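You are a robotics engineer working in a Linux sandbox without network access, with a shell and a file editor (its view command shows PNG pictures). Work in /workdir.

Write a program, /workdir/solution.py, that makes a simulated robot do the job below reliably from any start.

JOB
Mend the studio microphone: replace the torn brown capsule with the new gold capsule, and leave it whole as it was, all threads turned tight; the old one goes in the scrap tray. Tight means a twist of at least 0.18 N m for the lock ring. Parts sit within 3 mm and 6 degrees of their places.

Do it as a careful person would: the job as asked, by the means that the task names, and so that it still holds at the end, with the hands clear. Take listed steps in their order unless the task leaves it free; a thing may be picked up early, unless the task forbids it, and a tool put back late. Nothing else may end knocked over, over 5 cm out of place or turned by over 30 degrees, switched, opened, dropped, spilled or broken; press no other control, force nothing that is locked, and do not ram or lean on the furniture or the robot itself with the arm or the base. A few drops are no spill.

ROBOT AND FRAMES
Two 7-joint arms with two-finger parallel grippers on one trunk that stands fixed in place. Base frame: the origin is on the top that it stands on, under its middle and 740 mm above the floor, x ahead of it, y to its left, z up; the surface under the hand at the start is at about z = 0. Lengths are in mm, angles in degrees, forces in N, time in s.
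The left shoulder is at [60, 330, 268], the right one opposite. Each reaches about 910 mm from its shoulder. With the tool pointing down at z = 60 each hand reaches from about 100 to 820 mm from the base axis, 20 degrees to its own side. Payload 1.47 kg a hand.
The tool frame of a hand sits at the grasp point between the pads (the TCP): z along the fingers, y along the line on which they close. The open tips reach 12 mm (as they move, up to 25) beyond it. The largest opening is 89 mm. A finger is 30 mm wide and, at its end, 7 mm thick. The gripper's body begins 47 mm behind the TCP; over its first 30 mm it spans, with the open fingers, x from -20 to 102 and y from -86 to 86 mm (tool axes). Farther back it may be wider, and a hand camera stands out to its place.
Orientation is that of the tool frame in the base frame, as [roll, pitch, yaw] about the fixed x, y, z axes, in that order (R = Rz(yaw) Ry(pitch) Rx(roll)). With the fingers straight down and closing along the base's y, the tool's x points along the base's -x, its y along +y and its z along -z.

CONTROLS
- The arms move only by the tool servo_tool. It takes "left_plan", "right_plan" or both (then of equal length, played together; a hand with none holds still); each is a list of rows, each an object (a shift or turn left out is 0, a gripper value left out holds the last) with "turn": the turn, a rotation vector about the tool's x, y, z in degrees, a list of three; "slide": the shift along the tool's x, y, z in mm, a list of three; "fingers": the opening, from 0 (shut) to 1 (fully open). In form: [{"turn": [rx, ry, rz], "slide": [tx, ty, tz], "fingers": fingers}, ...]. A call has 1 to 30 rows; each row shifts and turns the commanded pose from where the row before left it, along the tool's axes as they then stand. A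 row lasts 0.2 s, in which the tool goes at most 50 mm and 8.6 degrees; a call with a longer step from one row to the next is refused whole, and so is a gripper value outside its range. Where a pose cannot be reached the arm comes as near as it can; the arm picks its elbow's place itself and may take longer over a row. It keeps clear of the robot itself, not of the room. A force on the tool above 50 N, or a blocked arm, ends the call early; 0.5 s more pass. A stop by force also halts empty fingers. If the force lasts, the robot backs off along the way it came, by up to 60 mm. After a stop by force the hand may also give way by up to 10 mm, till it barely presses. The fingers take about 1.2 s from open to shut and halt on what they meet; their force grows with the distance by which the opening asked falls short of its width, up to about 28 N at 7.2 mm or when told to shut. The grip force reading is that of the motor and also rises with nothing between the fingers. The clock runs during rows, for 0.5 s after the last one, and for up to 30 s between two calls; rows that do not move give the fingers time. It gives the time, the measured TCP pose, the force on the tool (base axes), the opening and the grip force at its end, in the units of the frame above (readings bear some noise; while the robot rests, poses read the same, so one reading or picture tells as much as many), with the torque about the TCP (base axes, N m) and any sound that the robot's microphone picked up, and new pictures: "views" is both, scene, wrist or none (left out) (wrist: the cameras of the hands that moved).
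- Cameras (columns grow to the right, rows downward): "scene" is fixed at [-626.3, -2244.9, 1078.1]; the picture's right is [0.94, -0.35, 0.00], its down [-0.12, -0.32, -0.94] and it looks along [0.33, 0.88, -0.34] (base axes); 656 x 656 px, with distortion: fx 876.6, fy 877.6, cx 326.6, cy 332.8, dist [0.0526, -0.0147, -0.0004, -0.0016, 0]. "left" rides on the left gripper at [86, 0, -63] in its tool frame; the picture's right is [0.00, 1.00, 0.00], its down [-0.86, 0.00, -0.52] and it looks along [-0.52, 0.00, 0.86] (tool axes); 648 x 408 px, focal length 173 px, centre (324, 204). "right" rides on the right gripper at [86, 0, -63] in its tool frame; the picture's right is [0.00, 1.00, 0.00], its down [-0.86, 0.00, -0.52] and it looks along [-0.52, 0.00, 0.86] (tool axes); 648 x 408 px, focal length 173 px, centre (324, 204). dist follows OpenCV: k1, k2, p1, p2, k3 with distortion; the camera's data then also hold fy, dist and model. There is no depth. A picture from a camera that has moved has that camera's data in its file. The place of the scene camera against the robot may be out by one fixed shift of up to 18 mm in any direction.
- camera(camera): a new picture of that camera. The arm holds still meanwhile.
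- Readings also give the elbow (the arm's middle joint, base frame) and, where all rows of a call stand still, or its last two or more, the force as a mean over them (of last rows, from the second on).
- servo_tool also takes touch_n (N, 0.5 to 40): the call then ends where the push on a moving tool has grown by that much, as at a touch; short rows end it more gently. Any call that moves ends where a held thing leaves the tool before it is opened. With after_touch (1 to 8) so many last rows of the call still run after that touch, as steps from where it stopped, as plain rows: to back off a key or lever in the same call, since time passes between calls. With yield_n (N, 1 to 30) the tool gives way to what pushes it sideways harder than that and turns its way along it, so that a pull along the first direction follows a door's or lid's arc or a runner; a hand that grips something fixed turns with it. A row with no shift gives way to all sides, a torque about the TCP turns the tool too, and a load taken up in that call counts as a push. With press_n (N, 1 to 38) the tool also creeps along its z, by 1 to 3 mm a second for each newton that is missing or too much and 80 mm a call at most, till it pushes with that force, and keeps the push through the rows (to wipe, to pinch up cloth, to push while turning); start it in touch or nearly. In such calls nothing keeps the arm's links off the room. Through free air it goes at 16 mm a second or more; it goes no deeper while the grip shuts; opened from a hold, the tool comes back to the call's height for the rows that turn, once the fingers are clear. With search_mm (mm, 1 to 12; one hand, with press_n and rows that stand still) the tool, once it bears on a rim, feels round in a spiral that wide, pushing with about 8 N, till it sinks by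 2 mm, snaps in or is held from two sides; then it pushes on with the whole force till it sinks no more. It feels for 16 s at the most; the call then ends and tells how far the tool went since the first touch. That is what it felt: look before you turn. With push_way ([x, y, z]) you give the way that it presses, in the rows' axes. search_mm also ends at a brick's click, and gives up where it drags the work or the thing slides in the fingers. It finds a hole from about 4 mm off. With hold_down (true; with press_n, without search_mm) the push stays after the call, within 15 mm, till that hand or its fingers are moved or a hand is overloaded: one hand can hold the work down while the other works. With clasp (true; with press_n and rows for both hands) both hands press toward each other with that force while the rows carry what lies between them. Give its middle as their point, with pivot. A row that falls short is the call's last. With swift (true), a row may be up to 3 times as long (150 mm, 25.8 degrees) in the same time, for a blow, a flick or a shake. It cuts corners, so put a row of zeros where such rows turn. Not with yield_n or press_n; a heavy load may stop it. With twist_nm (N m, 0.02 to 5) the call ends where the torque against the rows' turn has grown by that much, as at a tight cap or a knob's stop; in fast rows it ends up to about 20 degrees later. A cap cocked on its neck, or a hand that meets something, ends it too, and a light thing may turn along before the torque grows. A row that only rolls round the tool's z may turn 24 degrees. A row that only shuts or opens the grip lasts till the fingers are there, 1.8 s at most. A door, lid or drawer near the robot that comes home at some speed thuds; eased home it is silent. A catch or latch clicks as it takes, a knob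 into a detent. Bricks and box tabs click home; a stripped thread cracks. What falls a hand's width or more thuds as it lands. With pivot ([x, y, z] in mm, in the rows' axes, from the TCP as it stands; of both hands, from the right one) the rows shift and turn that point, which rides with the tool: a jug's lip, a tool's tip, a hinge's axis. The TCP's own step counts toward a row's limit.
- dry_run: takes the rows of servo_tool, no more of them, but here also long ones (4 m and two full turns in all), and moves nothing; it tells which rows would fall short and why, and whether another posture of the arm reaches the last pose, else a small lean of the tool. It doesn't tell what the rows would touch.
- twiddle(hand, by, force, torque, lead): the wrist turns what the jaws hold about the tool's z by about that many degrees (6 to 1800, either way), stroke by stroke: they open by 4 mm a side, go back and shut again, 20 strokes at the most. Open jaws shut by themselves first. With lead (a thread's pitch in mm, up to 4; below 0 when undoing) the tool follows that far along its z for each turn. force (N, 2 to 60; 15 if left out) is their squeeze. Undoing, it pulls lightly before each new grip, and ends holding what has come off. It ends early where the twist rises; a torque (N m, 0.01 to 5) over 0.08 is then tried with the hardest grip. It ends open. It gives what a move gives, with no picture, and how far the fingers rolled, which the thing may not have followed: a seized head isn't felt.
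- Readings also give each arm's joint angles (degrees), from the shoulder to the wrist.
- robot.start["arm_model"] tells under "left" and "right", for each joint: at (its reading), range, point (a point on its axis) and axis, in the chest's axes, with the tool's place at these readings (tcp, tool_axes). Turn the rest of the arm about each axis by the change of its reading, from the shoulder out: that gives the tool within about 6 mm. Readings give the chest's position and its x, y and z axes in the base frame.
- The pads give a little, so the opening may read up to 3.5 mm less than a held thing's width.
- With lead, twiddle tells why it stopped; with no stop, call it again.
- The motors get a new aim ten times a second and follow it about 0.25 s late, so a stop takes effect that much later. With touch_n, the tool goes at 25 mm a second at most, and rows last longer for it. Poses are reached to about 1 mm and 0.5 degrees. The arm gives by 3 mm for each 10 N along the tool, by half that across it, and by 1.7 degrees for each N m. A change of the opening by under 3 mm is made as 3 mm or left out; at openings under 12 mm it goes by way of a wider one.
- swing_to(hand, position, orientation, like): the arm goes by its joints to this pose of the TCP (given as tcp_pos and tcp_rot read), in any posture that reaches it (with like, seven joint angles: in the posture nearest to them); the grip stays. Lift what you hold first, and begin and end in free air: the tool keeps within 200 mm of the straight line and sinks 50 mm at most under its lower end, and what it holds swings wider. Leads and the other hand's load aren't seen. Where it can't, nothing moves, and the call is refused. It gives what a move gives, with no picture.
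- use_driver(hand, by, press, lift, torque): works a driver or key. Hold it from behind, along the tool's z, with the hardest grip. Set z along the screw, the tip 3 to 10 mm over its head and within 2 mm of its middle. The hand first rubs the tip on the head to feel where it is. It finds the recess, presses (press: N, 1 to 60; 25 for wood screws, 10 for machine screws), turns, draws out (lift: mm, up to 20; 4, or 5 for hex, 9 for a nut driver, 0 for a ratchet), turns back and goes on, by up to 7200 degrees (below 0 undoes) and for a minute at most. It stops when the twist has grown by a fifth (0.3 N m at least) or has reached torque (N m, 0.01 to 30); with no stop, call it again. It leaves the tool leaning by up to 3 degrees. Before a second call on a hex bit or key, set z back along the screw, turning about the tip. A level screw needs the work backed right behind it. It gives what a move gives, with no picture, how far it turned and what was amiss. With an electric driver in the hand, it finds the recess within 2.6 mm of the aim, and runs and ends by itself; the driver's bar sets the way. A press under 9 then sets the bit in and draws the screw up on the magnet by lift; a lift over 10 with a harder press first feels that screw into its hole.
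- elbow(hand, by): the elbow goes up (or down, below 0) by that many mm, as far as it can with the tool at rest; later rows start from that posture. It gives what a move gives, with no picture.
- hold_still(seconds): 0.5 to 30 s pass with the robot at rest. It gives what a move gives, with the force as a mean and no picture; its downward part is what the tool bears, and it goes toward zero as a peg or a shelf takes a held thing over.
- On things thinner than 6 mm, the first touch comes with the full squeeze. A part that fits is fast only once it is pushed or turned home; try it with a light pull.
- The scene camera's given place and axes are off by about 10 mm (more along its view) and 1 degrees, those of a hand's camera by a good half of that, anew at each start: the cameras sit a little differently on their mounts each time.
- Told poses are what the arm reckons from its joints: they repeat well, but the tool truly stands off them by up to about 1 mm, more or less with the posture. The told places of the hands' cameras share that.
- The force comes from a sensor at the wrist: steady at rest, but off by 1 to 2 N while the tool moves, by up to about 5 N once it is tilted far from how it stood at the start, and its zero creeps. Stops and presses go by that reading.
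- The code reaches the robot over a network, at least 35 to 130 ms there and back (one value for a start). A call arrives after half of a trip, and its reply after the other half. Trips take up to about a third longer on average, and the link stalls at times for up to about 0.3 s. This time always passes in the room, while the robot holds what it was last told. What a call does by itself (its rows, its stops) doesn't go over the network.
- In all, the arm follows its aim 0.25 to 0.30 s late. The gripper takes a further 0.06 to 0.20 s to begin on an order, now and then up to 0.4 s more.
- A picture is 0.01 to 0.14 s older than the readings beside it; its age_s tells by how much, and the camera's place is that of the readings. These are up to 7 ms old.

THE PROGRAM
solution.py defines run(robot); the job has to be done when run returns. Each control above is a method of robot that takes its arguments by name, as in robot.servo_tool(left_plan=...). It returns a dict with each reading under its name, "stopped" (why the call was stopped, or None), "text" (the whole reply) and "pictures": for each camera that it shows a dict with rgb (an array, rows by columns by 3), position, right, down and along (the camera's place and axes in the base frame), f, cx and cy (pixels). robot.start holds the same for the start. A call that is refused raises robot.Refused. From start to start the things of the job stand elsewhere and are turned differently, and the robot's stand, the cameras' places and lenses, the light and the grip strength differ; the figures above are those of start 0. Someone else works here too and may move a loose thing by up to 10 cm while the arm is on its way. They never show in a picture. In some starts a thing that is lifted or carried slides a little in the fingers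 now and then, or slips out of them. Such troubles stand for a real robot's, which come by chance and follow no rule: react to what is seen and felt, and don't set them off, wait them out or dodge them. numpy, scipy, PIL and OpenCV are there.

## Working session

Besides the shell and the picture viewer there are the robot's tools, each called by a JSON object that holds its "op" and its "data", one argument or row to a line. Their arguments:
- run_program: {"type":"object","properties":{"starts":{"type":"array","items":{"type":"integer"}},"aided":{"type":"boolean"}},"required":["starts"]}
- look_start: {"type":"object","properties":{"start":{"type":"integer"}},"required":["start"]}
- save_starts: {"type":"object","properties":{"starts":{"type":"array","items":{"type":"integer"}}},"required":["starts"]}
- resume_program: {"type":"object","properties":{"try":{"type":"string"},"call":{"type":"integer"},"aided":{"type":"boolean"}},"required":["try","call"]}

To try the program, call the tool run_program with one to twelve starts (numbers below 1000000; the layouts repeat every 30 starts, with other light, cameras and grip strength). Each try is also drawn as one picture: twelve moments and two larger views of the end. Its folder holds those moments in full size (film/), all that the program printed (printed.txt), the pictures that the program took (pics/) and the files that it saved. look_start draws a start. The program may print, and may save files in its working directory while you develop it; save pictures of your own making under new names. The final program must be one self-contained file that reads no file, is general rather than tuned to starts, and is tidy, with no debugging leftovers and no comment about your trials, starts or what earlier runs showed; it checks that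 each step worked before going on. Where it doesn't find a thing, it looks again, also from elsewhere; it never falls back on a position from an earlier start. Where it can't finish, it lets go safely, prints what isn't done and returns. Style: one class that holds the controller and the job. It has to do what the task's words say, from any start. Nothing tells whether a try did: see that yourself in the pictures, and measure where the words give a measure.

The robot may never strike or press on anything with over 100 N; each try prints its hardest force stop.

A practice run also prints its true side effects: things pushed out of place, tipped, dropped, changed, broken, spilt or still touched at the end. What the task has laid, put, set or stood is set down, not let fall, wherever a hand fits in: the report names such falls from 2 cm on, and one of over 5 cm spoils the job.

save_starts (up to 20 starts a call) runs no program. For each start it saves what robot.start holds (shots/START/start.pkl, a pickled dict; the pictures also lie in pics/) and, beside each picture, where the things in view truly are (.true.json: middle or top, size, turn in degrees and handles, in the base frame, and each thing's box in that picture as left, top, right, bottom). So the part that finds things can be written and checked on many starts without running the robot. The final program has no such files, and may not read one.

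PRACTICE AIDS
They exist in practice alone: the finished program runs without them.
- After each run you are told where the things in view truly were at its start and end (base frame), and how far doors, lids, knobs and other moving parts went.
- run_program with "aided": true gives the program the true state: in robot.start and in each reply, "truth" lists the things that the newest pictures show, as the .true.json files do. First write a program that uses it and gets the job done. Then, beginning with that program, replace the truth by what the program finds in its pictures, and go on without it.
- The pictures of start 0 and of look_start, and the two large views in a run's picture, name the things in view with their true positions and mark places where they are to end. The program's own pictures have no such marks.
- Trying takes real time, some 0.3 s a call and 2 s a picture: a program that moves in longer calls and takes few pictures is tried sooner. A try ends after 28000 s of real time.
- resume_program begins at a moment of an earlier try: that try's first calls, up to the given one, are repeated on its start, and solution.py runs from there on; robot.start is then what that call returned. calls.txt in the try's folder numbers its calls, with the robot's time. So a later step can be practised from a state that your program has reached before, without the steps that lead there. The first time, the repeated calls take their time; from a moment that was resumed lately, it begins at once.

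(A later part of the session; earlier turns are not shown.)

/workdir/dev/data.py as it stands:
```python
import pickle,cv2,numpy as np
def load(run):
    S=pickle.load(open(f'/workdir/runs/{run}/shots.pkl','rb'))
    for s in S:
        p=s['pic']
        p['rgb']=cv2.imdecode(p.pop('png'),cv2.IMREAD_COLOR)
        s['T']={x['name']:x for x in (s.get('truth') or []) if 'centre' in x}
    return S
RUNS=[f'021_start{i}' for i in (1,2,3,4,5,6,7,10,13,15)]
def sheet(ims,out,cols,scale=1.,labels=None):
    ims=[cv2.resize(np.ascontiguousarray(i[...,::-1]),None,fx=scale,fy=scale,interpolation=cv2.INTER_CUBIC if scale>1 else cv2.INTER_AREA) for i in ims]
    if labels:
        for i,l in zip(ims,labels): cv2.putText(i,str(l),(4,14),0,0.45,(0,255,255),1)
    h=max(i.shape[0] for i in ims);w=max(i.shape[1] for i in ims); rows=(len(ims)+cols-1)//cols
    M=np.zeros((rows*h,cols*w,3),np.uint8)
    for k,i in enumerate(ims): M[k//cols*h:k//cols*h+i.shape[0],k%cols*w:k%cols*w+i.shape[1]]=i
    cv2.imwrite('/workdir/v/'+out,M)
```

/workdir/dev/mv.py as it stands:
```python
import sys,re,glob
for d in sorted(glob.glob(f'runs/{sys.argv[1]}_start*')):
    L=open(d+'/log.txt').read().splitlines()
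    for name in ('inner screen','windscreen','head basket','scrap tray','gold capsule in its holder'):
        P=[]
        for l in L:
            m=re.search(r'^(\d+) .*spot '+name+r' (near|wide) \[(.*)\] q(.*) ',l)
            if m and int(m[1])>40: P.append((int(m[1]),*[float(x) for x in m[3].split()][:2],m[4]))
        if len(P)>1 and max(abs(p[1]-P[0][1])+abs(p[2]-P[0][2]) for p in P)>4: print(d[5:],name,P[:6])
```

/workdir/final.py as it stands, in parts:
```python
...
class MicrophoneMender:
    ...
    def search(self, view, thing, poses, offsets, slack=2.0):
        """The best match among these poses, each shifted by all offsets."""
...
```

{"op": "run_program", "data": {
  "starts": [36000,36031,36062,36095,36127,36158,36189,36220,36254,36287,36320,36351]
}}

```text
start 36000: the program ran to its end; ended at 541 s after 373 calls; force stops 0; side effects: none; picture: runs/048_start36000/film.png
truly, at the start (base frame, mm): windscreen middle [305.0, 80.0, 199.0], turned -90.0 degrees; new gold capsule middle [325.0, 210.0, 44.0], turned -90.0 degrees; lock ring middle [305.0, 80.0, 151.0], turned -90.0 degrees; mic scrap top [380.0, -110.0, 16.0], turned -90.0 degrees; studio microphone middle [305.0, 80.0, 90.0], turned -90.0 degrees; scrap tray middle [380.0, -110.0, 23.0], turned -90.0 degrees; microphone board middle [305.0, 80.0, 16.0], turned -90.0 degrees
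truly, at the end (base frame, mm): windscreen middle [305.0, 80.0, 199.0], turned -88.0 degrees; new gold capsule middle [305.0, 80.0, 181.0], turned -91.0 degrees; lock ring middle [305.0, 80.0, 151.0], turned 171.0 degrees; torn brown capsule middle [380.0, -110.0, 20.0], turned -85.0 degrees; mic scrap top [380.0, -110.0, 16.0], turned -90.0 degrees; studio microphone middle [305.0, 80.0, 90.0], turned -90.0 degrees; microphone board middle [305.0, 80.0, 16.0], turned -90.0 degrees; scrap tray middle [380.0, -110.0, 23.0], turned -90.0 degrees; microphone leaflet middle [571.0, 282.0, 133.0], turned -88.0 degrees
The microphone is mended.

start 36031: the program ran to its end; ended at 571 s after 403 calls; force stops 0; side effects: none; picture: runs/048_start36031/film.png
truly, at the start (base frame, mm): head basket middle [305.0, 80.0, 185.0], turned -90.0 degrees; windscreen middle [305.0, 80.0, 199.0], turned -90.0 degrees; new gold capsule middle [325.0, 210.0, 44.0], turned -90.0 degrees; lock ring middle [305.0, 80.0, 151.0], turned -90.0 degrees; mic scrap top [380.0, -110.0, 16.0], turned -90.0 degrees; studio microphone middle [305.0, 80.0, 90.0], turned -90.0 degrees; scrap tray middle [380.0, -110.0, 23.0], turned -90.0 degrees; microphone leaflet middle [582.0, 242.0, 133.0], turned -92.0 degrees; microphone board middle [305.0, 80.0, 16.0], turned -90.0 degrees
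truly, at the end (base frame, mm): head basket middle [305.0, 80.0, 185.0], turned -91.0 degrees; windscreen middle [305.0, 80.0, 199.0], turned -89.0 degrees; new gold capsule middle [305.0, 80.0, 181.0], turned -89.0 degrees; lock ring middle [305.0, 80.0, 151.0], turned 173.0 degrees; torn brown capsule middle [388.0, -115.0, 20.0], turned -86.0 degrees; mic scrap top [380.0, -110.0, 16.0], turned -90.0 degrees; studio microphone middle [305.0, 80.0, 90.0], turned -90.0 degrees; microphone board middle [305.0, 80.0, 16.0], turned -90.0 degrees; scrap tray middle [380.0, -110.0, 23.0], turned -90.0 degrees; microphone leaflet middle [582.0, 242.0, 133.0], turned -92.0 degrees
The microphone is mended.

start 36062: the program ran to its end; ended at 612 s after 403 calls; force stops 0; side effects: none; picture: runs/048_start36062/film.png
truly, at the start (base frame, mm): windscreen middle [305.0, 80.0, 199.0], turned -90.0 degrees; new gold capsule middle [325.0, 210.0, 44.0], turned -90.0 degrees; lock ring middle [305.0, 80.0, 151.0], turned -90.0 degrees; mic scrap top [380.0, -110.0, 16.0], turned -90.0 degrees; studio microphone middle [305.0, 80.0, 90.0], turned -90.0 degrees; scrap tray middle [380.0, -110.0, 23.0], turned -90.0 degrees; microphone leaflet middle [564.0, 296.0, 133.0], turned -91.0 degrees; microphone board middle [305.0, 80.0, 16.0], turned -90.0 degrees
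truly, at the end (base frame, mm): windscreen middle [305.0, 80.0, 199.0], turned -86.0 degrees; new gold capsule middle [305.0, 80.0, 181.0], turned -90.0 degrees; lock ring middle [305.0, 80.0, 151.0], turned 171.0 degrees; torn brown capsule middle [385.0, -115.0, 20.0], turned -95.0 degrees; mic scrap top [380.0, -110.0, 16.0], turned -90.0 degrees; studio microphone middle [305.0, 80.0, 90.0], turned -90.0 degrees; microphone board middle [305.0, 80.0, 16.0], turned -90.0 degrees; scrap tray middle [380.0, -110.0, 23.0], turned -90.0 degrees; microphone leaflet middle [564.0, 296.0, 133.0], turned -91.0 degrees
The microphone is mended.

start 36095: the program ran to its end; ended at 577 s after 392 calls; force stops 0; side effects: none; picture: runs/048_start36095/film.png
truly, at the start (base frame, mm): windscreen middle [305.0, 180.0, 199.0], turned -90.0 degrees; new gold capsule middle [325.0, 310.0, 44.0], turned -90.0 degrees; lock ring middle [305.0, 180.0, 151.0], turned -90.0 degrees; mic scrap top [380.0, -10.0, 16.0], turned -90.0 degrees; microphone leaflet middle [574.0, 371.0, 133.0], turned -89.0 degrees; scrap tray middle [380.0, -10.0, 23.0], turned -90.0 degrees; studio microphone middle [305.0, 180.0, 90.0], turned -90.0 degrees; microphone board middle [305.0, 180.0, 16.0], turned -90.0 degrees
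truly, at the end (base frame, mm): windscreen middle [305.0, 181.0, 199.0], turned -88.0 degrees; new gold capsule middle [305.0, 180.0, 181.0], turned -89.0 degrees; lock ring middle [305.0, 180.0, 151.0], turned 175.0 degrees; torn brown capsule middle [388.0, -6.0, 20.0], turned -80.0 degrees; mic scrap top [380.0, -10.0, 16.0], turned -90.0 degrees; studio microphone middle [305.0, 180.0, 90.0], turned -89.0 degrees; microphone board middle [305.0, 180.0, 16.0], turned -90.0 degrees; scrap tray middle [380.0, -10.0, 23.0], turned -90.0 degrees; microphone leaflet middle [574.0, 371.0, 133.0], turned -89.0 degrees
The microphone is mended.

start 36127: the program ran to its end; ended at 572 s after 393 calls; force stops 0; side effects: none; picture: runs/048_start36127/film.png
truly, at the start (base frame, mm): windscreen middle [305.0, 80.0, 199.0], turned -90.0 degrees; new gold capsule middle [325.0, 210.0, 44.0], turned -90.0 degrees; lock ring middle [305.0, 80.0, 151.0], turned -90.0 degrees; mic scrap top [380.0, -110.0, 16.0], turned -90.0 degrees; scrap tray middle [380.0, -110.0, 23.0], turned -90.0 degrees; studio microphone middle [305.0, 80.0, 90.0], turned -90.0 degrees; microphone leaflet middle [573.0, 226.0, 133.0], turned -88.0 degrees; microphone board middle [305.0, 80.0, 16.0], turned -90.0 degrees
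truly, at the end (base frame, mm): windscreen middle [305.0, 80.0, 199.0], turned -87.0 degrees; new gold capsule middle [305.0, 80.0, 181.0], turned -89.0 degrees; lock ring middle [305.0, 80.0, 151.0], turned 171.0 degrees; torn brown capsule middle [383.0, -113.0, 20.0], turned -95.0 degrees; mic scrap top [380.0, -110.0, 16.0], turned -90.0 degrees; studio microphone middle [305.0, 80.0, 90.0], turned -91.0 degrees; microphone board middle [305.0, 80.0, 16.0], turned -90.0 degrees; scrap tray middle [380.0, -110.0, 23.0], turned -90.0 degrees; microphone leaflet middle [573.0, 226.0, 133.0], turned -88.0 degrees
The microphone is mended.

start 36158: the program ran to its end; ended at 573 s after 392 calls; force stops 0; side effects: none; picture: runs/048_start36158/film.png
truly, at the start (base frame, mm): windscreen middle [305.0, 80.0, 199.0], turned -90.0 degrees; new gold capsule middle [325.0, 210.0, 44.0], turned -90.0 degrees; lock ring middle [305.0, 80.0, 151.0], turned -90.0 degrees; mic scrap top [380.0, -110.0, 16.0], turned -90.0 degrees; studio microphone middle [305.0, 80.0, 90.0], turned -90.0 degrees; microphone leaflet middle [577.0, 280.0, 133.0], turned -87.0 degrees; microphone board middle [305.0, 80.0, 16.0], turned -90.0 degrees; scrap tray middle [380.0, -110.0, 23.0], turned -90.0 degrees
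truly, at the end (base frame, mm): windscreen middle [305.0, 80.0, 199.0], turned -88.0 degrees; new gold capsule middle [305.0, 80.0, 181.0], turned -90.0 degrees; lock ring middle [305.0, 80.0, 151.0], turned 172.0 degrees; torn brown capsule middle [382.0, -112.0, 20.0], turned -92.0 degrees; mic scrap top [380.0, -110.0, 16.0], turned -90.0 degrees; studio microphone middle [305.0, 80.0, 90.0], turned -90.0 degrees; microphone board middle [305.0, 80.0, 16.0], turned -90.0 degrees; scrap tray middle [380.0, -110.0, 23.0], turned -90.0 degrees; microphone leaflet middle [577.0, 280.0, 133.0], turned -87.0 degrees
The microphone is mended.

start 36189: the program ran to its end; ended at 544 s after 381 calls; force stops 0; side effects: none; picture: runs/048_start36189/film.png
truly, at the start (base frame, mm): windscreen middle [305.0, 80.0, 199.0], turned -90.0 degrees; new gold capsule middle [325.0, 210.0, 44.0], turned -90.0 degrees; lock ring middle [305.0, 80.0, 151.0], turned -90.0 degrees; mic scrap top [380.0, -110.0, 16.0], turned -90.0 degrees; studio microphone middle [305.0, 80.0, 90.0], turned -90.0 degrees; scrap tray middle [380.0, -110.0, 23.0], turned -90.0 degrees; microphone leaflet middle [568.0, 246.0, 133.0], turned -88.0 degrees
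truly, at the end (base frame, mm): windscreen middle [305.0, 80.0, 199.0], turned -91.0 degrees; new gold capsule middle [305.0, 80.0, 181.0], turned -90.0 degrees; lock ring middle [305.0, 80.0, 151.0], turned 171.0 degrees; torn brown capsule middle [391.0, -111.0, 20.0], turned -95.0 degrees; mic scrap top [380.0, -110.0, 16.0], turned -90.0 degrees; studio microphone middle [305.0, 80.0, 90.0], turned -90.0 degrees; microphone board middle [305.0, 80.0, 16.0], turned -90.0 degrees; scrap tray middle [380.0, -110.0, 23.0], turned -90.0 degrees; microphone leaflet middle [568.0, 246.0, 133.0], turned -88.0 degrees
The microphone is mended.

start 36220: the program ran to its end; ended at 606 s after 392 calls; force stops 0; side effects: none; picture: runs/048_start36220/film.png
truly, at the start (base frame, mm): windscreen middle [305.0, 30.0, 199.0], turned -90.0 degrees; new gold capsule middle [325.0, 160.0, 44.0], turned -90.0 degrees; lock ring middle [305.0, 30.0, 151.0], turned -90.0 degrees; mic scrap top [380.0, -160.0, 16.0], turned -90.0 degrees; studio microphone middle [305.0, 30.0, 90.0], turned -90.0 degrees; microphone leaflet middle [574.0, 201.0, 133.0], turned -87.0 degrees; microphone board middle [305.0, 30.0, 16.0], turned -90.0 degrees
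truly, at the end (base frame, mm): windscreen middle [305.0, 31.0, 199.0], turned -91.0 degrees; new gold capsule middle [305.0, 30.0, 181.0], turned -89.0 degrees; lock ring middle [305.0, 30.0, 151.0], turned 170.0 degrees; torn brown capsule middle [387.0, -164.0, 20.0], turned -86.0 degrees; mic scrap top [380.0, -160.0, 16.0], turned -90.0 degrees; studio microphone middle [305.0, 30.0, 90.0], turned -90.0 degrees; microphone board middle [305.0, 30.0, 16.0], turned -90.0 degrees; scrap tray middle [380.0, -160.0, 23.0], turned -90.0 degrees; microphone leaflet middle [574.0, 201.0, 133.0], turned -87.0 degrees
The microphone is mended.

start 36254: the program ran to its end; ended at 536 s after 369 calls; force stops 0; side effects: none; picture: runs/048_start36254/film.png
truly, at the start (base frame, mm): head basket middle [305.0, 80.0, 185.0], turned -90.0 degrees; windscreen middle [305.0, 80.0, 199.0], turned -90.0 degrees; new gold capsule middle [325.0, 210.0, 44.0], turned -90.0 degrees; lock ring middle [305.0, 80.0, 151.0], turned -90.0 degrees; mic scrap top [380.0, -110.0, 16.0], turned -90.0 degrees; microphone leaflet middle [585.0, 267.0, 133.0], turned -92.0 degrees; studio microphone middle [305.0, 80.0, 90.0], turned -90.0 degrees; microphone board middle [305.0, 80.0, 16.0], turned -90.0 degrees; scrap tray middle [380.0, -110.0, 23.0], turned -90.0 degrees
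truly, at the end (base frame, mm): inner screen middle [367.0, 222.0, 30.0], turned -149.0 degrees; head basket middle [204.0, 20.0, 45.0], turned -90.0 degrees; windscreen middle [205.0, 161.0, 49.0], turned -89.0 degrees; new gold capsule middle [305.0, 79.0, 181.0], turned -90.0 degrees; lock ring middle [205.0, 20.0, 20.0], turned 175.0 degrees; studio microphone middle [305.0, 79.0, 90.0], turned -90.0 degrees; microphone leaflet middle [585.0, 267.0, 133.0], turned -92.0 degrees; microphone board middle [305.0, 80.0, 16.0], turned -90.0 degrees; scrap tray middle [380.0, -110.0, 23.0], turned -90.0 degrees
Trying again: the fallen inner screen is seen, not the inner screen
 Trying again: the hand met something on its way to the fallen inner screen
 Trying again: the hand met something on its way to the fallen inner screen
 Trying again: the hand met something on its way to the fallen inner screen
 Trying again: the hand met something on its way to the fallen inner screen
 Trying again: the hand met something on its way to the fallen inner screen
 Trying again: the hand met something on its way to the fallen inner screen
 Stopped: the hand met something on its way to the fallen inner screen. Not done: put the inner screen back; put the head basket back; put the windscreen back.

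start 36287: the program ran to its end; ended at 584 s after 394 calls; force stops 0; side effects: none; picture: runs/048_start36287/film.png
truly, at the start (base frame, mm): head basket middle [305.0, 80.0, 185.0], turned -90.0 degrees; windscreen middle [305.0, 80.0, 199.0], turned -90.0 degrees; new gold capsule middle [325.0, 210.0, 44.0], turned -90.0 degrees; lock ring middle [305.0, 80.0, 151.0], turned -90.0 degrees; mic scrap top [380.0, -110.0, 16.0], turned -90.0 degrees; studio microphone middle [305.0, 80.0, 90.0], turned -90.0 degrees; scrap tray middle [380.0, -110.0, 23.0], turned -90.0 degrees; microphone leaflet middle [567.0, 238.0, 133.0], turned -93.0 degrees; microphone board middle [305.0, 80.0, 16.0], turned -90.0 degrees
truly, at the end (base frame, mm): head basket middle [305.0, 80.0, 185.0], turned -90.0 degrees; windscreen middle [305.0, 80.0, 199.0], turned -89.0 degrees; new gold capsule middle [305.0, 80.0, 181.0], turned -91.0 degrees; lock ring middle [305.0, 80.0, 151.0], turned 172.0 degrees; torn brown capsule middle [382.0, -113.0, 20.0], turned -90.0 degrees; mic scrap top [380.0, -110.0, 16.0], turned -90.0 degrees; studio microphone middle [305.0, 80.0, 90.0], turned -90.0 degrees; microphone board middle [305.0, 80.0, 16.0], turned -90.0 degrees; scrap tray middle [380.0, -110.0, 23.0], turned -90.0 degrees; microphone leaflet middle [567.0, 238.0, 133.0], turned -93.0 degrees
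The microphone is mended.

start 36320: the program ran to its end; ended at 557 s after 383 calls; force stops 0; side effects: none; picture: runs/048_start36320/film.png
truly, at the start (base frame, mm): windscreen middle [305.0, 80.0, 199.0], turned -90.0 degrees; new gold capsule middle [325.0, 210.0, 44.0], turned -90.0 degrees; lock ring middle [305.0, 80.0, 151.0], turned -90.0 degrees; mic scrap top [380.0, -110.0, 16.0], turned -90.0 degrees; studio microphone middle [305.0, 80.0, 90.0], turned -90.0 degrees; microphone leaflet middle [584.0, 207.0, 133.0], turned -92.0 degrees; scrap tray middle [380.0, -110.0, 23.0], turned -90.0 degrees; microphone board middle [305.0, 80.0, 16.0], turned -90.0 degrees
truly, at the end (base frame, mm): windscreen middle [305.0, 80.0, 199.0], turned -90.0 degrees; new gold capsule middle [305.0, 80.0, 181.0], turned -90.0 degrees; lock ring middle [305.0, 80.0, 151.0], turned 171.0 degrees; torn brown capsule middle [386.0, -113.0, 20.0], turned -93.0 degrees; mic scrap top [380.0, -110.0, 16.0], turned -90.0 degrees; studio microphone middle [305.0, 80.0, 90.0], turned -90.0 degrees; microphone board middle [305.0, 80.0, 16.0], turned -90.0 degrees; scrap tray middle [380.0, -110.0, 23.0], turned -90.0 degrees; microphone leaflet middle [584.0, 207.0, 133.0], turned -92.0 degrees
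The microphone is mended.

start 36351: the program ran to its end; ended at 562 s after 394 calls; force stops 0; side effects: none; picture: runs/048_start36351/film.png
truly, at the start (base frame, mm): windscreen middle [305.0, 80.0, 199.0], turned -90.0 degrees; new gold capsule middle [325.0, 210.0, 44.0], turned -90.0 degrees; lock ring middle [305.0, 80.0, 151.0], turned -90.0 degrees; mic scrap top [380.0, -110.0, 16.0], turned -90.0 degrees; studio microphone middle [305.0, 80.0, 90.0], turned -90.0 degrees; microphone leaflet middle [579.0, 253.0, 133.0], turned -87.0 degrees; scrap tray middle [380.0, -110.0, 23.0], turned -90.0 degrees; microphone board middle [305.0, 80.0, 16.0], turned -90.0 degrees
truly, at the end (base frame, mm): windscreen middle [305.0, 80.0, 199.0], turned -88.0 degrees; new gold capsule middle [305.0, 80.0, 181.0], turned -89.0 degrees; lock ring middle [305.0, 80.0, 151.0], turned 173.0 degrees; torn brown capsule middle [383.0, -111.0, 20.0], turned -88.0 degrees; mic scrap top [380.0, -110.0, 16.0], turned -90.0 degrees; studio microphone middle [305.0, 80.0, 90.0], turned -90.0 degrees; microphone board middle [305.0, 80.0, 16.0], turned -90.0 degrees; scrap tray middle [380.0, -110.0, 23.0], turned -90.0 degrees; microphone leaflet middle [579.0, 253.0, 133.0], turned -87.0 degrees
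The microphone is mended.
```

```bash
cd /workdir && grep "place\| cam " runs/048_start36254/log.txt | cut -c1-330; sed -n '/put_on inner/,$p' runs/048_start36254/log.txt | cut -c1-150 | head -32; python3 dev/mv.py 048; python3 - <<'EOF'
import sys,re; sys.path.insert(0,'/workdir/dev')
from data import *
S=load('048_start36254'); L=open('/workdir/runs/048_start36254/log.txt').read()
i=int(re.search(r's(\d+) STEP put_on inner',L).group(1))
sheet([S[k]['pic']['rgb'] for k in range(i+1,i+7)],'s.png',3,0.8,[f"{k} {S[k]['tag']}" for k in range(i+1,i+7)])
EOF
grep -h -B1 "spot fallen" runs/048_start36[0-3][0-9][^4]/log.txt | grep -o "spot [a-z ]* \(near\|wide\)\|q[01].[0-9]*\|None" | paste -sd' ' | sed 's/spot \([iw]\)/\n\1/g' | head -50
```

```text
19 c17 s8 cam [-4.1 -5.   9.8  0.4  0.   0.2] mat [303.9  79.4  12.    0.    0.   -0.1] microphone [303.9  79.4  12.    0.    0.    0.1] scrap tray [ 378.1 -109.5   12.     0.     0.    -0.3] gold capsule in its holder [324.3 209.1  12.    0.    0.   -0.3] empty holder [384.4 278.5  12.    0.    0.   89.7]
63 c31 s10 place [-100.3   80. ]
193 c108 s14 place [-100.6  -60. ]
225 c131 s16 place [99.7 79.5]
370 c252 s28 STEP put_on inner screen
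372 c254 s28 yaw inner screen 0 clear 29
375 c257 s29 spot inner screen near [403.6 159.1   0. ] q0.83 
375 c257 s29 yaw inner screen 0 clear 29
376 c259 s30 spot inner screen near None 
376 c259 s30 spot inner screen wide [364.  208.3  -0.1] q0.46 
376 c259 s30 spot fallen inner screen near [369.9 224.8 121.9] q0.75 
Trying again: the fallen inner screen is seen, not the inner screen
386 c263 s30 yaw fallen inner screen -58.08938989272029 clear -12
389 c266 s31 spot fallen inner screen near [365.4 221.5 120. ] q0.98 
389 c266 s31 yaw fallen inner screen -59.99256725461041 clear -12
390 c268 s32 spot fallen inner screen near [365.1 221.8 120. ] q0.99 
390 c268 s32 yaw fallen inner screen -60.01790127442874 clear -12
392 c270 s33 spot fallen inner screen near [365.2 221.6 119.9] q0.99 
398 c275 s33 lower 42.0 True [365.  221.1  51.7]
Trying again: the hand met something on its way to the fallen inner screen
408 c279 s33 yaw fallen inner screen -60.0986095941103 clear -12
410 c281 s34 spot fallen inner screen near [365.5 221.4 120.1] q0.98 
410 c281 s34 yaw fallen inner screen -59.94082959569093 clear -12
411 c283 s35 spot fallen inner screen near [365.6 221.7 120.3] q0.98 
420 c290 s35 lower 42.0 True [365.5 222.4  51.7]
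Trying again: the hand met something on its way to the fallen inner screen
430 c294 s35 yaw fallen inner screen -59.73863545821236 clear -12
431 c296 s36 spot fallen inner screen near [365.8 221.8 120. ] q0.98 
431 c296 s36 yaw fallen inner screen -60.03250747855307 clear -12
433 c298 s37 spot fallen inner screen near [365.6 221.9 120.2] q0.98 
443 c306 s37 lower 42.0 True [365.5 222.   51.8]
Trying again: the hand met something on its way to the fallen inner screen
453 c310 s37 yaw fallen inner screen -59.76740882460497 clear -12
454 c312 s38 spot fallen inner screen near [365.7 221.6 120.4] q0.98 
454 c312 s38 yaw fallen inner screen -59.61694629037153 clear -12
455 c314 s39 spot fallen inner screen near [365.6 221.5 120.4] q0.98 
048_start36031 inner screen [(235, 402.6, 160.8, '0.74'), (351, 410.2, 159.9, '0.56'), (354, 402.8, 160.5, '0.77'), (358, 403.0, 160.9, '0.73'), (359, 402.2, 160.6, '0.91')]
048_start36095 inner screen [(240, 405.2, 121.0, '0.84'), (350, 405.5, 121.1, '0.79'), (351, 404.8, 130.8, '0.86'), (355, 394.4, 184.2, '0.92'), (361, 394.2, 184.6, '0.96')]
048_start36254 inner screen [(235, 403.5, 158.6, '0.71'), (375, 403.6, 159.1, '0.83'), (376, 364.0, 208.3, '0.46')]

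windscreen near q0.75 spot fallen windscreen near q0.75 
windscreen near q0.70 spot fallen windscreen near q0.72 
inner screen near q0.74 spot fallen inner screen near q0.64 
inner screen near q0.56 spot fallen inner screen near q0.64 
inner screen near q0.73 spot fallen inner screen near q0.63 
windscreen near q0.75 spot fallen windscreen near q0.69 
windscreen near q0.73 spot fallen windscreen near q0.74 
inner screen near q0.70 spot fallen inner screen near q0.58 
windscreen near q0.72 spot fallen windscreen near q0.75 
windscreen near q0.74 spot fallen windscreen near q0.56 
inner screen near q0.74 spot fallen inner screen near q0.60 
inner screen near q0.71 spot fallen inner screen near q0.61 
inner screen near q0.72 spot fallen inner screen near q0.58
```

View /workdir/v/s.png

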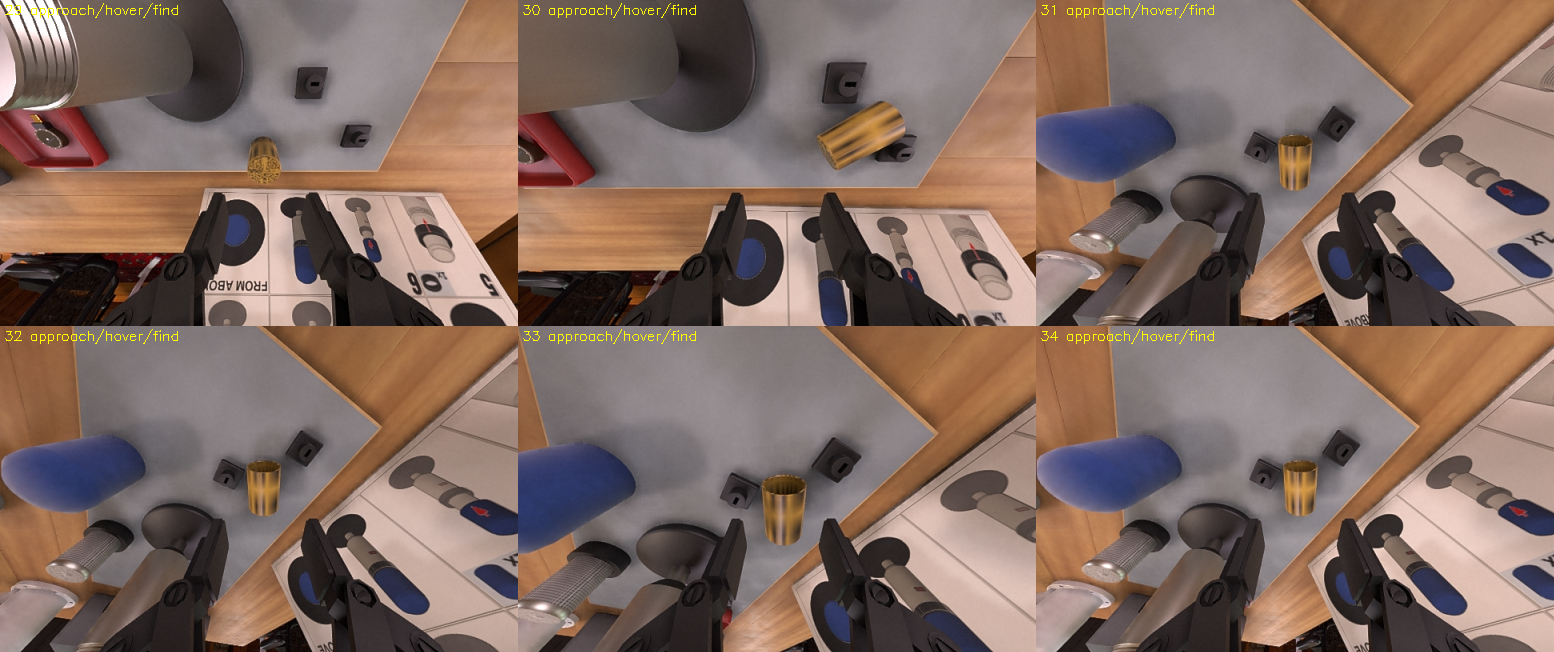

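```bash
cd /workdir && cp -r src dev/src_048 2>/dev/null; cat build.sh; wc -l src/*; cat src/a_head.py
```

```text
#!/bin/sh
cd /workdir/src; cat a_head.py b_vision.py c_motion.py d_job.py > ../final.py
if [ "$1" = final ]; then cp ../final.py ../solution.py; else cat ../final.py z_dev.py $2 > ../solution.py; fi
python3 -m py_compile ../solution.py && wc -l ../final.py
  173 src/a_head.py
  211 src/b_vision.py
  263 src/c_motion.py
  495 src/d_job.py
   61 src/z_dev.py
 1203 total
"""Replace the capsule of a studio microphone, using the right hand, its camera and its force sensor.

Lengths are in mm, angles in degrees, forces in N and torques in N m. A pose is
(x, y, z, roll, pitch, yaw) in the base frame. That of a thing belongs to the middle of its
foot, and that of the hand to its TCP, with all angles zero for fingers that point down.
"""
from contextlib import suppress
from types import SimpleNamespace

import cv2
import numpy as np
from scipy.spatial.transform import Rotation


class MicrophoneMender:
    """Takes the microphone apart, swaps its capsule and puts it together again.

    A step that goes wrong raises RuntimeError and is tried again after a fresh look.
    """

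    DOWN = np.diag([-1.0, 1.0, -1.0])           # tool axes with the fingers down
    SHOULDER = np.array([60.0, -330.0])
    LEFT_SHOULDER = np.array([60.0, 330.0])
    MAT_Z = 12.0                                # thickness of the board that carries the mat
    MAT_HALF = np.array([136.4, 256.2])
    IN_HOLDER = 10.0                            # height of a capsule's foot in a holder
    PALM = 47.0                                 # from the TCP back to the gripper's body
    TIPS = 25.0                                 # from the TCP to the shut fingertips
    RING = 57.7                                 # diameter of the lock ring
    PITCH = 2.0                                 # of its thread

    # How the colour changes across an outline, from the thing to what lies around it.
    ANY = np.zeros(3)
    DARKER = np.array([0.58, 0.58, 0.58])
    BLUER = np.array([0.75, 0.0, -0.75])
    REDDER = np.array([-0.7, 0.7, 0.0])

    # Bounds of lightness, warmth and redness (log ratios to the mat's grey) and of texture.
    BLUE = ((-9, -9, -9, 0), (9, -0.25, 9, 9))
    GOLD = ((-9, 0.3, -9, 0), (9, 9, 0.6, 9))
    RED = ((-9, -9, 0.6, 0), (9, 9, 9, 9))
    BLACK = ((-9, -0.4, -0.4, 0), (-0.3, 0.5, 0.4, 9))
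    MESH = ((-0.9, -0.1, -0.2, 0.006), (9, 0.4, 0.25, 9))

    SEEN = 0.45                                 # least match for a thing to count as seen
    SURE = 0.75                                 # below this, a part may have fallen over
    TILTS = (-25, 50)                           # pitches of the hand that stand a fallen part up
    TIGHT = 0.27                                # twist for the lock ring, with a margin
    TRIES = 8
    MAX_CALLS = 2000

    def __init__(self, robot):
        self.robot = robot
        self.state = robot.start
        self.calls = 0
        self.aim = self.measured()
        self.zero = np.zeros(6)
        self.held = None                        # the part in the jaws
        self.slid = 0.0                         # how far it has slid down in them
        self.lost = None                        # a part that has got away
        self.heard = ''
        self.undone = 0.0                       # how much of the lock ring's thread is undone
        self.unlocked = False                   # whether it is off its thread

        picture = robot.start['pictures']['right']
        tool = self.rotation(self.aim) @ self.DOWN
        self.mount = (picture['position'] - self.aim[:3]) @ tool
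        self.lens = tool.T @ np.column_stack([picture[axis] for axis in ('right', 'down', 'along')])
        self.camera = np.zeros(6)               # calibrated error of that mount
        self.describe_things()

    # ---------------------------------------------------------------- what the things look like

    def describe_things(self):
        """Give each thing its convex solids, of which later ones hide earlier ones.

        A part also has the height of its foot on the microphone (seat), the height of the TCP
        over that foot (grip), and the opening to approach it, to hold it and to expect then.
        A part of the shell has a twin, which is the same part lying on its side.
        """
        lathe, box = self.lathe, self.box

        def thing(name, tint, *solids, **more):
            points = np.vstack([points for points, _ in solids])
            usual = dict(keyed=False, lying=False, twin=None, pose=None, mounted=False,
                         radius=np.hypot(*points[:, :2].T).max(), height=points[:, 2].max())
            return SimpleNamespace(name=name, tint=tint, solids=solids, **{**usual, **more})

        def fallen(part, waist, squash=0):      # on its side about its waist, the top toward -x
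            solids = [(points[:, ::-1] * [-1, 1, 1] + [waist, 0, part.radius], contrast)
                      for points, contrast in part.solids]
            part.twin = thing(f'fallen {part.name}', part.tint, *solids, keyed=True, lying=True,
                              twin=part, radius=part.radius, grip=30, open=part.open,
                              close=part.close - squash, width=part.width - squash)
            return part.twin

        def disc(radius, front, back):
            return lathe((radius, front), (radius, back))[:, [2, 0, 1]] + [0, 0, 29.4]

        def capsule(name, tint, face):
            return thing(name, tint, (box(1.5, 3.7, 0.8, 9), self.ANY),
                         (box(2.9, 6.75, 9.2, 17), self.ANY), (disc(13.85, -3.8, 3.8), self.ANY),
                         (disc(10.9, -4.3, -4.3), face),
                         keyed=True, seat=147, grip=35, open=48, close=0, width=27.6)

        self.mat = thing('mat', None, (box(*self.MAT_HALF, 0, 0), self.BLUER))
        self.mic = thing('microphone', self.BLACK, (lathe((59.3, 0), (59.3, 11.1)), self.DARKER),
                         (lathe((12, 11), (26, 45), (26, 140), (10, 156)), None))
        tray = np.vstack([box(36.5, 46.9, 0, 0), box(42.4, 43.9, 22, 22), box(36.4, 49.9, 22, 22)])
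        self.tray = thing('scrap tray', self.RED, (tray, self.REDDER), keyed=True)
        holder = (np.vstack([box(14, 14.5, 0, 7.4), lathe((9, 19))]), self.DARKER)
        self.holder = thing(
            'gold capsule in its holder', None, holder, (box(2.9, 6.75, 19, 27), None),
            (disc(13.85, -3.8, 3.8) + [0, 0, self.IN_HOLDER], self.ANY), keyed=True)
        self.spare = thing('empty holder', self.BLACK, holder, keyed=True)
        self.foam = thing(                      # held lightly, or it clamps the basket inside it
            'windscreen', self.BLUE,
            (lathe((28.9, 0), (28.9, 52), (27.6, 62), (25.7, 66), (17, 70), (5, 73)), self.ANY),
            seat=150, grip=30, open=78, close=56.3, width=57)
        self.basket = thing(                    # the loose lock ring rides on its flange
            'head basket', self.MESH, (lathe((self.RING / 2, 0), (self.RING / 2, 15.8)), self.DARKER),
            (lathe((20.8, 16), (20.8, 63.8), (19.9, 66)), self.ANY),
            seat=140, grip=46, open=66, close=0, width=41.6)
        self.screen = thing(
            'inner screen', self.GOLD, (lathe((18.2, 0), (18.2, 55)), self.ANY),
            seat=140, grip=31, open=57, close=0, width=36.8)
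        self.old = capsule('torn capsule', None, None)
        self.new = capsule('gold capsule', None, -self.BLUER)
        self.shell = [self.foam, self.basket, self.screen]
        self.parts = [*self.shell, self.old, self.new]
        self.things = [self.mic, self.tray, self.holder, self.spare, *self.parts,
                       fallen(self.foam, 32, 5), fallen(self.basket, 46), fallen(self.screen, 27.5)]
        for part in (*self.shell, self.old):
            part.mounted = True

    # ---------------------------------------------------------------- geometry

    @staticmethod
    def lathe(*profile):
        """Points of a round solid, from its (radius, height) pairs."""
        angle = np.linspace(0, 2 * np.pi, 64, endpoint=False)
        return np.vstack([np.c_[r * np.cos(angle), r * np.sin(angle), np.full(64, z)]
                          for r, z in profile])

    @staticmethod
    def box(half_x, half_y, bottom, top):
        return np.array([[x, y, z] for x in (-half_x, half_x) for y in (-half_y, half_y)
                         for z in (bottom, top)], float)

    @staticmethod
    def grid(half_x, half_y, step):
        """Level offsets that cover a rectangle."""
        x, y = np.mgrid[-half_x:half_x + 0.01:step, -half_y:half_y + 0.01:step]
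        return np.c_[x.ravel(), y.ravel(), np.zeros(x.size)]

    @staticmethod
    def at(xy, z, yaw=0.0, pitch=0.0):
        return np.array([xy[0], xy[1], z, 0.0, pitch, yaw])

    @staticmethod
    def rotation(pose):
        return Rotation.from_euler('xyz', pose[3:], degrees=True).as_matrix()

    @staticmethod
    def pose_of(position, rotation):
        return np.r_[position, Rotation.from_matrix(rotation).as_euler('xyz', degrees=True)]

    def placed(self, points, pose):
        return points @ self.rotation(pose).T + pose[:3]

    def middle(self, thing, pose):
        return self.placed(np.array([0, 0, thing.height / 2]), pose)
```

```bash
cd /workdir && cat src/b_vision.py
```

```text
    # ---------------------------------------------------------------- vision

    def look(self):
        """Take a picture with the right hand's camera."""
        picture = self.robot.camera(camera='right')['pictures']['right']
        rgb = picture['rgb'].astype(np.float32)
        view = SimpleNamespace(
            rgb=rgb, log=np.log(cv2.GaussianBlur(rgb, (0, 0), 0.8) + 12), hand=self.measured(),
            opening=self.state['right_gripper_width'], f=picture['f'],
            centre=np.array([picture['cx'], picture['cy']]))
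        grey = view.log.reshape(-1, 3)
        if self.mat.pose is not None:
            spots = self.project(view, self.placed(self.grid(*self.MAT_HALF - 8, 6), self.mat.pose))
            spots = spots[self.uncovered(self.cover(view, self.mat, self.mat.pose), spots)]
            if len(spots):
                grey = self.sample(view.log, spots)
        mix = np.array([[1 / 3, 1, 1], [1 / 3, 0, -1], [1 / 3, -1, 0]], np.float32)
        tint = (view.log - np.median(grey, axis=0)) @ mix
        grain = np.abs(tint[..., 0] - cv2.GaussianBlur(tint[..., 0], (0, 0), 2))
        view.tint = np.dstack([tint, cv2.medianBlur(grain, 5)])
        return view

    def camera_pose(self, view, error):
        tool = self.rotation(view.hand) @ self.DOWN
        return view.hand[:3] + tool @ (self.mount + error[:3]), tool @ self.lens @ self.rotation(error)

    def project(self, view, points, error=None):
        position, axes = self.camera_pose(view, self.camera if error is None else error)
        local = (points - position) @ axes
        return view.centre + view.f * local[..., :2] / np.maximum(local[..., 2:], 10)

    @staticmethod
    def sample(image, pixels):
        flat = pixels.reshape(-1, pixels.shape[-2], 2).astype(np.float32)
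        values = cv2.remap(image, flat, None, cv2.INTER_LINEAR, borderMode=cv2.BORDER_REPLICATE)
        return values.reshape(*pixels.shape[:-1], -1)

    @staticmethod
    def paint(mask, pixels):
        """Mark the convex hull of these pixels, a little grown."""
        hull = cv2.convexHull(np.clip(pixels, -4000, 4000).round().astype(np.int32))
        cv2.fillConvexPoly(mask, hull, 1)
        cv2.polylines(mask, [hull], True, 1, 4)

    @staticmethod
    def uncovered(mask, pixels):
        column, row = np.moveaxis(pixels.round().astype(int), -1, 0)
        return mask[row.clip(0, mask.shape[0] - 1), column.clip(0, mask.shape[1] - 1)] == 0

    def cover(self, view, thing, pose):
        """Mask of the picture's border, the hand and whatever stands in front of this thing."""
        mask = np.ones(view.rgb.shape[:2], np.uint8)
        if thing is self.held:
            foot = self.project(view, view.hand[:3] - [0, 0, thing.grip - 8])
            mask[5:int(foot[1]) if thing is self.foam else None] = 0
            return mask
        mask[5:int(0.8 * len(mask)), 5:-5] = 0
        for side in (-1, 1):
            tip = self.box(16, 6.5, -25, 20) + [0, side * (view.opening / 2 + 6.5), 0]
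            link = self.box(18, 24, 12, 50) + [-2, side * (view.opening / 2 + 26), 0]
            for solid in (tip, link):
                self.paint(mask, self.project(view, self.placed(solid, view.hand)))
        eye = self.camera_pose(view, self.camera)[0]
        depth = np.inf if thing is self.mat else np.linalg.norm(self.middle(thing, pose) - eye)
        for other in self.things:
            if other is self.held:
                solids = [self.placed(points - [0, 0, other.grip], view.hand)
                          for points, _ in other.solids]
            elif other in (thing, thing.twin) or other.pose is None:
                continue
            elif np.linalg.norm(self.middle(other, other.pose) - eye) < depth:
                solids = [self.placed(points, other.pose) for points, _ in other.solids]
            else:
                continue
            for solid in solids:
                self.paint(mask, self.project(view, solid))
        return mask

    def outline(self, view, thing, pose, gap):
        """Points on a thing's outline, gap pixels apart, with outward normals and contrasts."""
        own = np.zeros(view.rgb.shape[:2], np.uint8)
        pieces = []
        for points, contrast in reversed(thing.solids):
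            pixels = self.project(view, self.placed(points, pose))
            if contrast is not None:
                start = cv2.convexHull(pixels.astype(np.float32), returnPoints=False).ravel()
                end = np.roll(start, -1)
                side = pixels[end] - pixels[start]
                length = np.linalg.norm(side, axis=1) + 1e-9
                run = np.r_[0, np.cumsum(length)]
                along = np.linspace(0, run[-1], int(np.clip(run[-1] / gap, 24, 1200 / gap)), False)
                k = np.searchsorted(run, along, 'right') - 1
                share = ((along - run[k]) / length[k])[:, None]
                edge = points[start[k]] * (1 - share) + points[end[k]] * share
                normal = side[k, ::-1] * [1, -1] / length[k, None]
                clear = self.uncovered(own, self.project(view, self.placed(edge, pose)))
                pieces.append(np.c_[edge, normal, np.tile(contrast, (len(k), 1))][clear])
            self.paint(own, pixels)
        return np.split(np.vstack(pieces), [3, 5], axis=1)

    @staticmethod
    def strength(change, contrast):
        """How strong a change of colour is, counting only the way that the contrast allows."""
        return np.where(contrast.any(-1), (change * contrast).sum(-1).clip(0),
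                        np.linalg.norm(change, axis=-1))

    def match(self, view, thing, pose, offsets=np.zeros((1, 3)), slack=2.0):
        """How well the picture shows the thing at each offset from this pose, from 0 to 1."""
        points, normal, contrast = self.outline(view, thing, pose, 3 * slack)
        pixels = self.project(view, self.placed(points, pose) + offsets[:, None])
        visible = self.uncovered(self.cover(view, thing, pose), pixels)
        across, along = slack * normal, slack * normal[:, ::-1] * [1, -1]
        outside, inside, ahead, behind = (self.sample(view.log, pixels + step)
                                          for step in (across, -across, along, -along))
        edge = self.strength(outside - inside, contrast) - np.linalg.norm(ahead - behind, axis=-1)
        needed = 12 if thing is self.held else 0.6 * len(points)
        weight = visible / np.maximum(visible.sum(1, keepdims=True), needed)
        score = (np.tanh(edge.clip(0) / 0.15) * weight).sum(1)
        if thing.tint and thing is not self.held:
            middle = pixels.mean(1, keepdims=True)
            tints = np.array([self.sample(view.tint, middle + share * (pixels - middle))
                              for share in (0.5, 0.8)])
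            fitting = ((tints > thing.tint[0]) & (tints < thing.tint[1])).all(-1).mean(0)
            score *= ((fitting * weight).sum(1) / 0.5).clip(0, 1)
        return score

    def search(self, view, thing, poses, offsets, slack=2.0):
        """The best match among these poses, each shifted by all offsets."""
        best = (0.0, poses[0])
        for pose in poses:
            scores = self.match(view, thing, pose, offsets, slack)
            if scores.max() > best[0]:
                best = (scores.max(), pose + np.r_[offsets[scores.argmax()], 0, 0, 0])
        return best[1]

    def edges(self, view, thing, pose, reach):
        """Pair outline points with the picture's edges that lie within reach pixels of them."""
        points, normal, contrast = self.outline(view, thing, pose, 2)
        pixels = self.project(view, self.placed(points, pose))
        steps = np.arange(-reach - 1, reach + 1.01, 0.5)
        line = pixels + steps[:, None, None] * normal
        profile = np.mean([self.sample(view.rgb, line + k * normal[:, ::-1] * [1, -1])
                           for k in (-1, 0, 1)], axis=0)
        slope, steps = self.strength(profile[2:] - profile[:-2], contrast), steps[1:-1]
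        peak = 1 + (slope * np.exp(-0.5 * (steps[:, None] / reach) ** 2))[1:-1].argmax(0)
        before, top, after = (slope[peak + k, np.arange(len(peak))] for k in (-1, 0, 1))
        shift = (before - after) / np.minimum(before - 2 * top + after, -1e-6)
        found = pixels + normal * (steps[peak] + 0.25 * shift.clip(-1, 1))[:, None]
        good = top >= np.maximum(np.maximum(before, after), 3)
        good &= self.uncovered(self.cover(view, thing, pose), pixels)
        return points[good], found[good], normal[good]

    def fit(self, views, thing, pose, spread, reaches=(4, 2, 2)):
        """Fit a thing's pose to edges; spread says how uncertain each of its figures is.

        With six more entries in spread, the camera's mount is calibrated along with it.
        """
        prior = np.r_[pose, self.camera]
        free = np.flatnonzero(spread)
        stiffness = np.asarray(spread, float)[free] ** -2
        guess = prior.copy()

        def misses(pairs, values):
            return np.concatenate([
                ((self.project(view, self.placed(points, values[:6]), values[6:]) - found)
                 * normal).sum(1) for view, (points, found, normal) in zip(views, pairs)])

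        for reach in reaches:
            pairs = [self.edges(view, thing, guess[:6], reach) for view in views]
            noise = max(0.3, reach / 6)
            for width in (2, 1, 1, 1):
                miss = misses(pairs, guess)
                slopes = np.array([(misses(pairs, guess + 0.05 * unit) - miss) / 0.05
                                   for unit in np.eye(12)[free]])
                weighted = slopes / (1 + (miss / (noise * width)) ** 2) / (2 * noise) ** 2
                guess[free] -= np.linalg.solve(weighted @ slopes.T + np.diag(stiffness),
                                               weighted @ miss + stiffness * (guess - prior)[free])
            self.camera = guess[6:].copy()
        return guess[:6]

    def spot(self, view, thing, near=None):
        """The pose and match of a thing near a pose or anywhere on the mat; None, 0 if unseen."""
        poses, turns = [near], [0]
        if near is None:
            cells = self.placed(self.grid(*self.MAT_HALF - 10, 30), self.mat.pose)
            poses = [self.at(cell, self.MAT_Z, self.mat.pose[5]) for cell in cells
                     if self.room(cell, thing) > -25]
            turns = [0, 45, -45, 90] if thing.keyed else [0]
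        if thing.lying:
            turns = range(0, 360, 20)
        poses = [pose + [0, 0, 0, 0, 0, turn] for pose in poses for turn in turns]
        pose = self.search(view, thing, poses, self.grid(15, 15, 3))
        pose = self.fit([view], thing, pose, [4, 4, 0, 0, 0, thing.keyed * 5])
        if not thing.lying:
            pose[5] = (pose[5] + 90) % 180 - 90
        match = self.match(view, thing, pose)[0]
        return (pose, match) if match > self.SEEN and self.room(pose, thing) > -20 else (None, 0)

    def sight(self, view, thing, near):
        """Spot a thing near a pose, if one is given, or else anywhere on the mat."""
        pose, match = self.spot(view, thing, near)
        return self.spot(view, thing) if pose is None and near is not None else (pose, match)

    def height_error(self, view, part, pose, lowest, highest):
        """By how much a part stands higher than this pose, and how well it matches there."""
        rises = np.arange(lowest, highest + 0.1, 1.0)
        scores = self.match(view, part, pose, np.outer(rises, [0, 0, 1]))
        guess = pose + [0, 0, rises[(scores - 0.003 * np.abs(rises)).argmax()], 0, 0, 0]
        found = self.fit([view], part, guess, [0.3, 0.3, 3, 0, 0, 0], (2, 2))
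        return found[2] - pose[2], self.match(view, part, found)[0]
```

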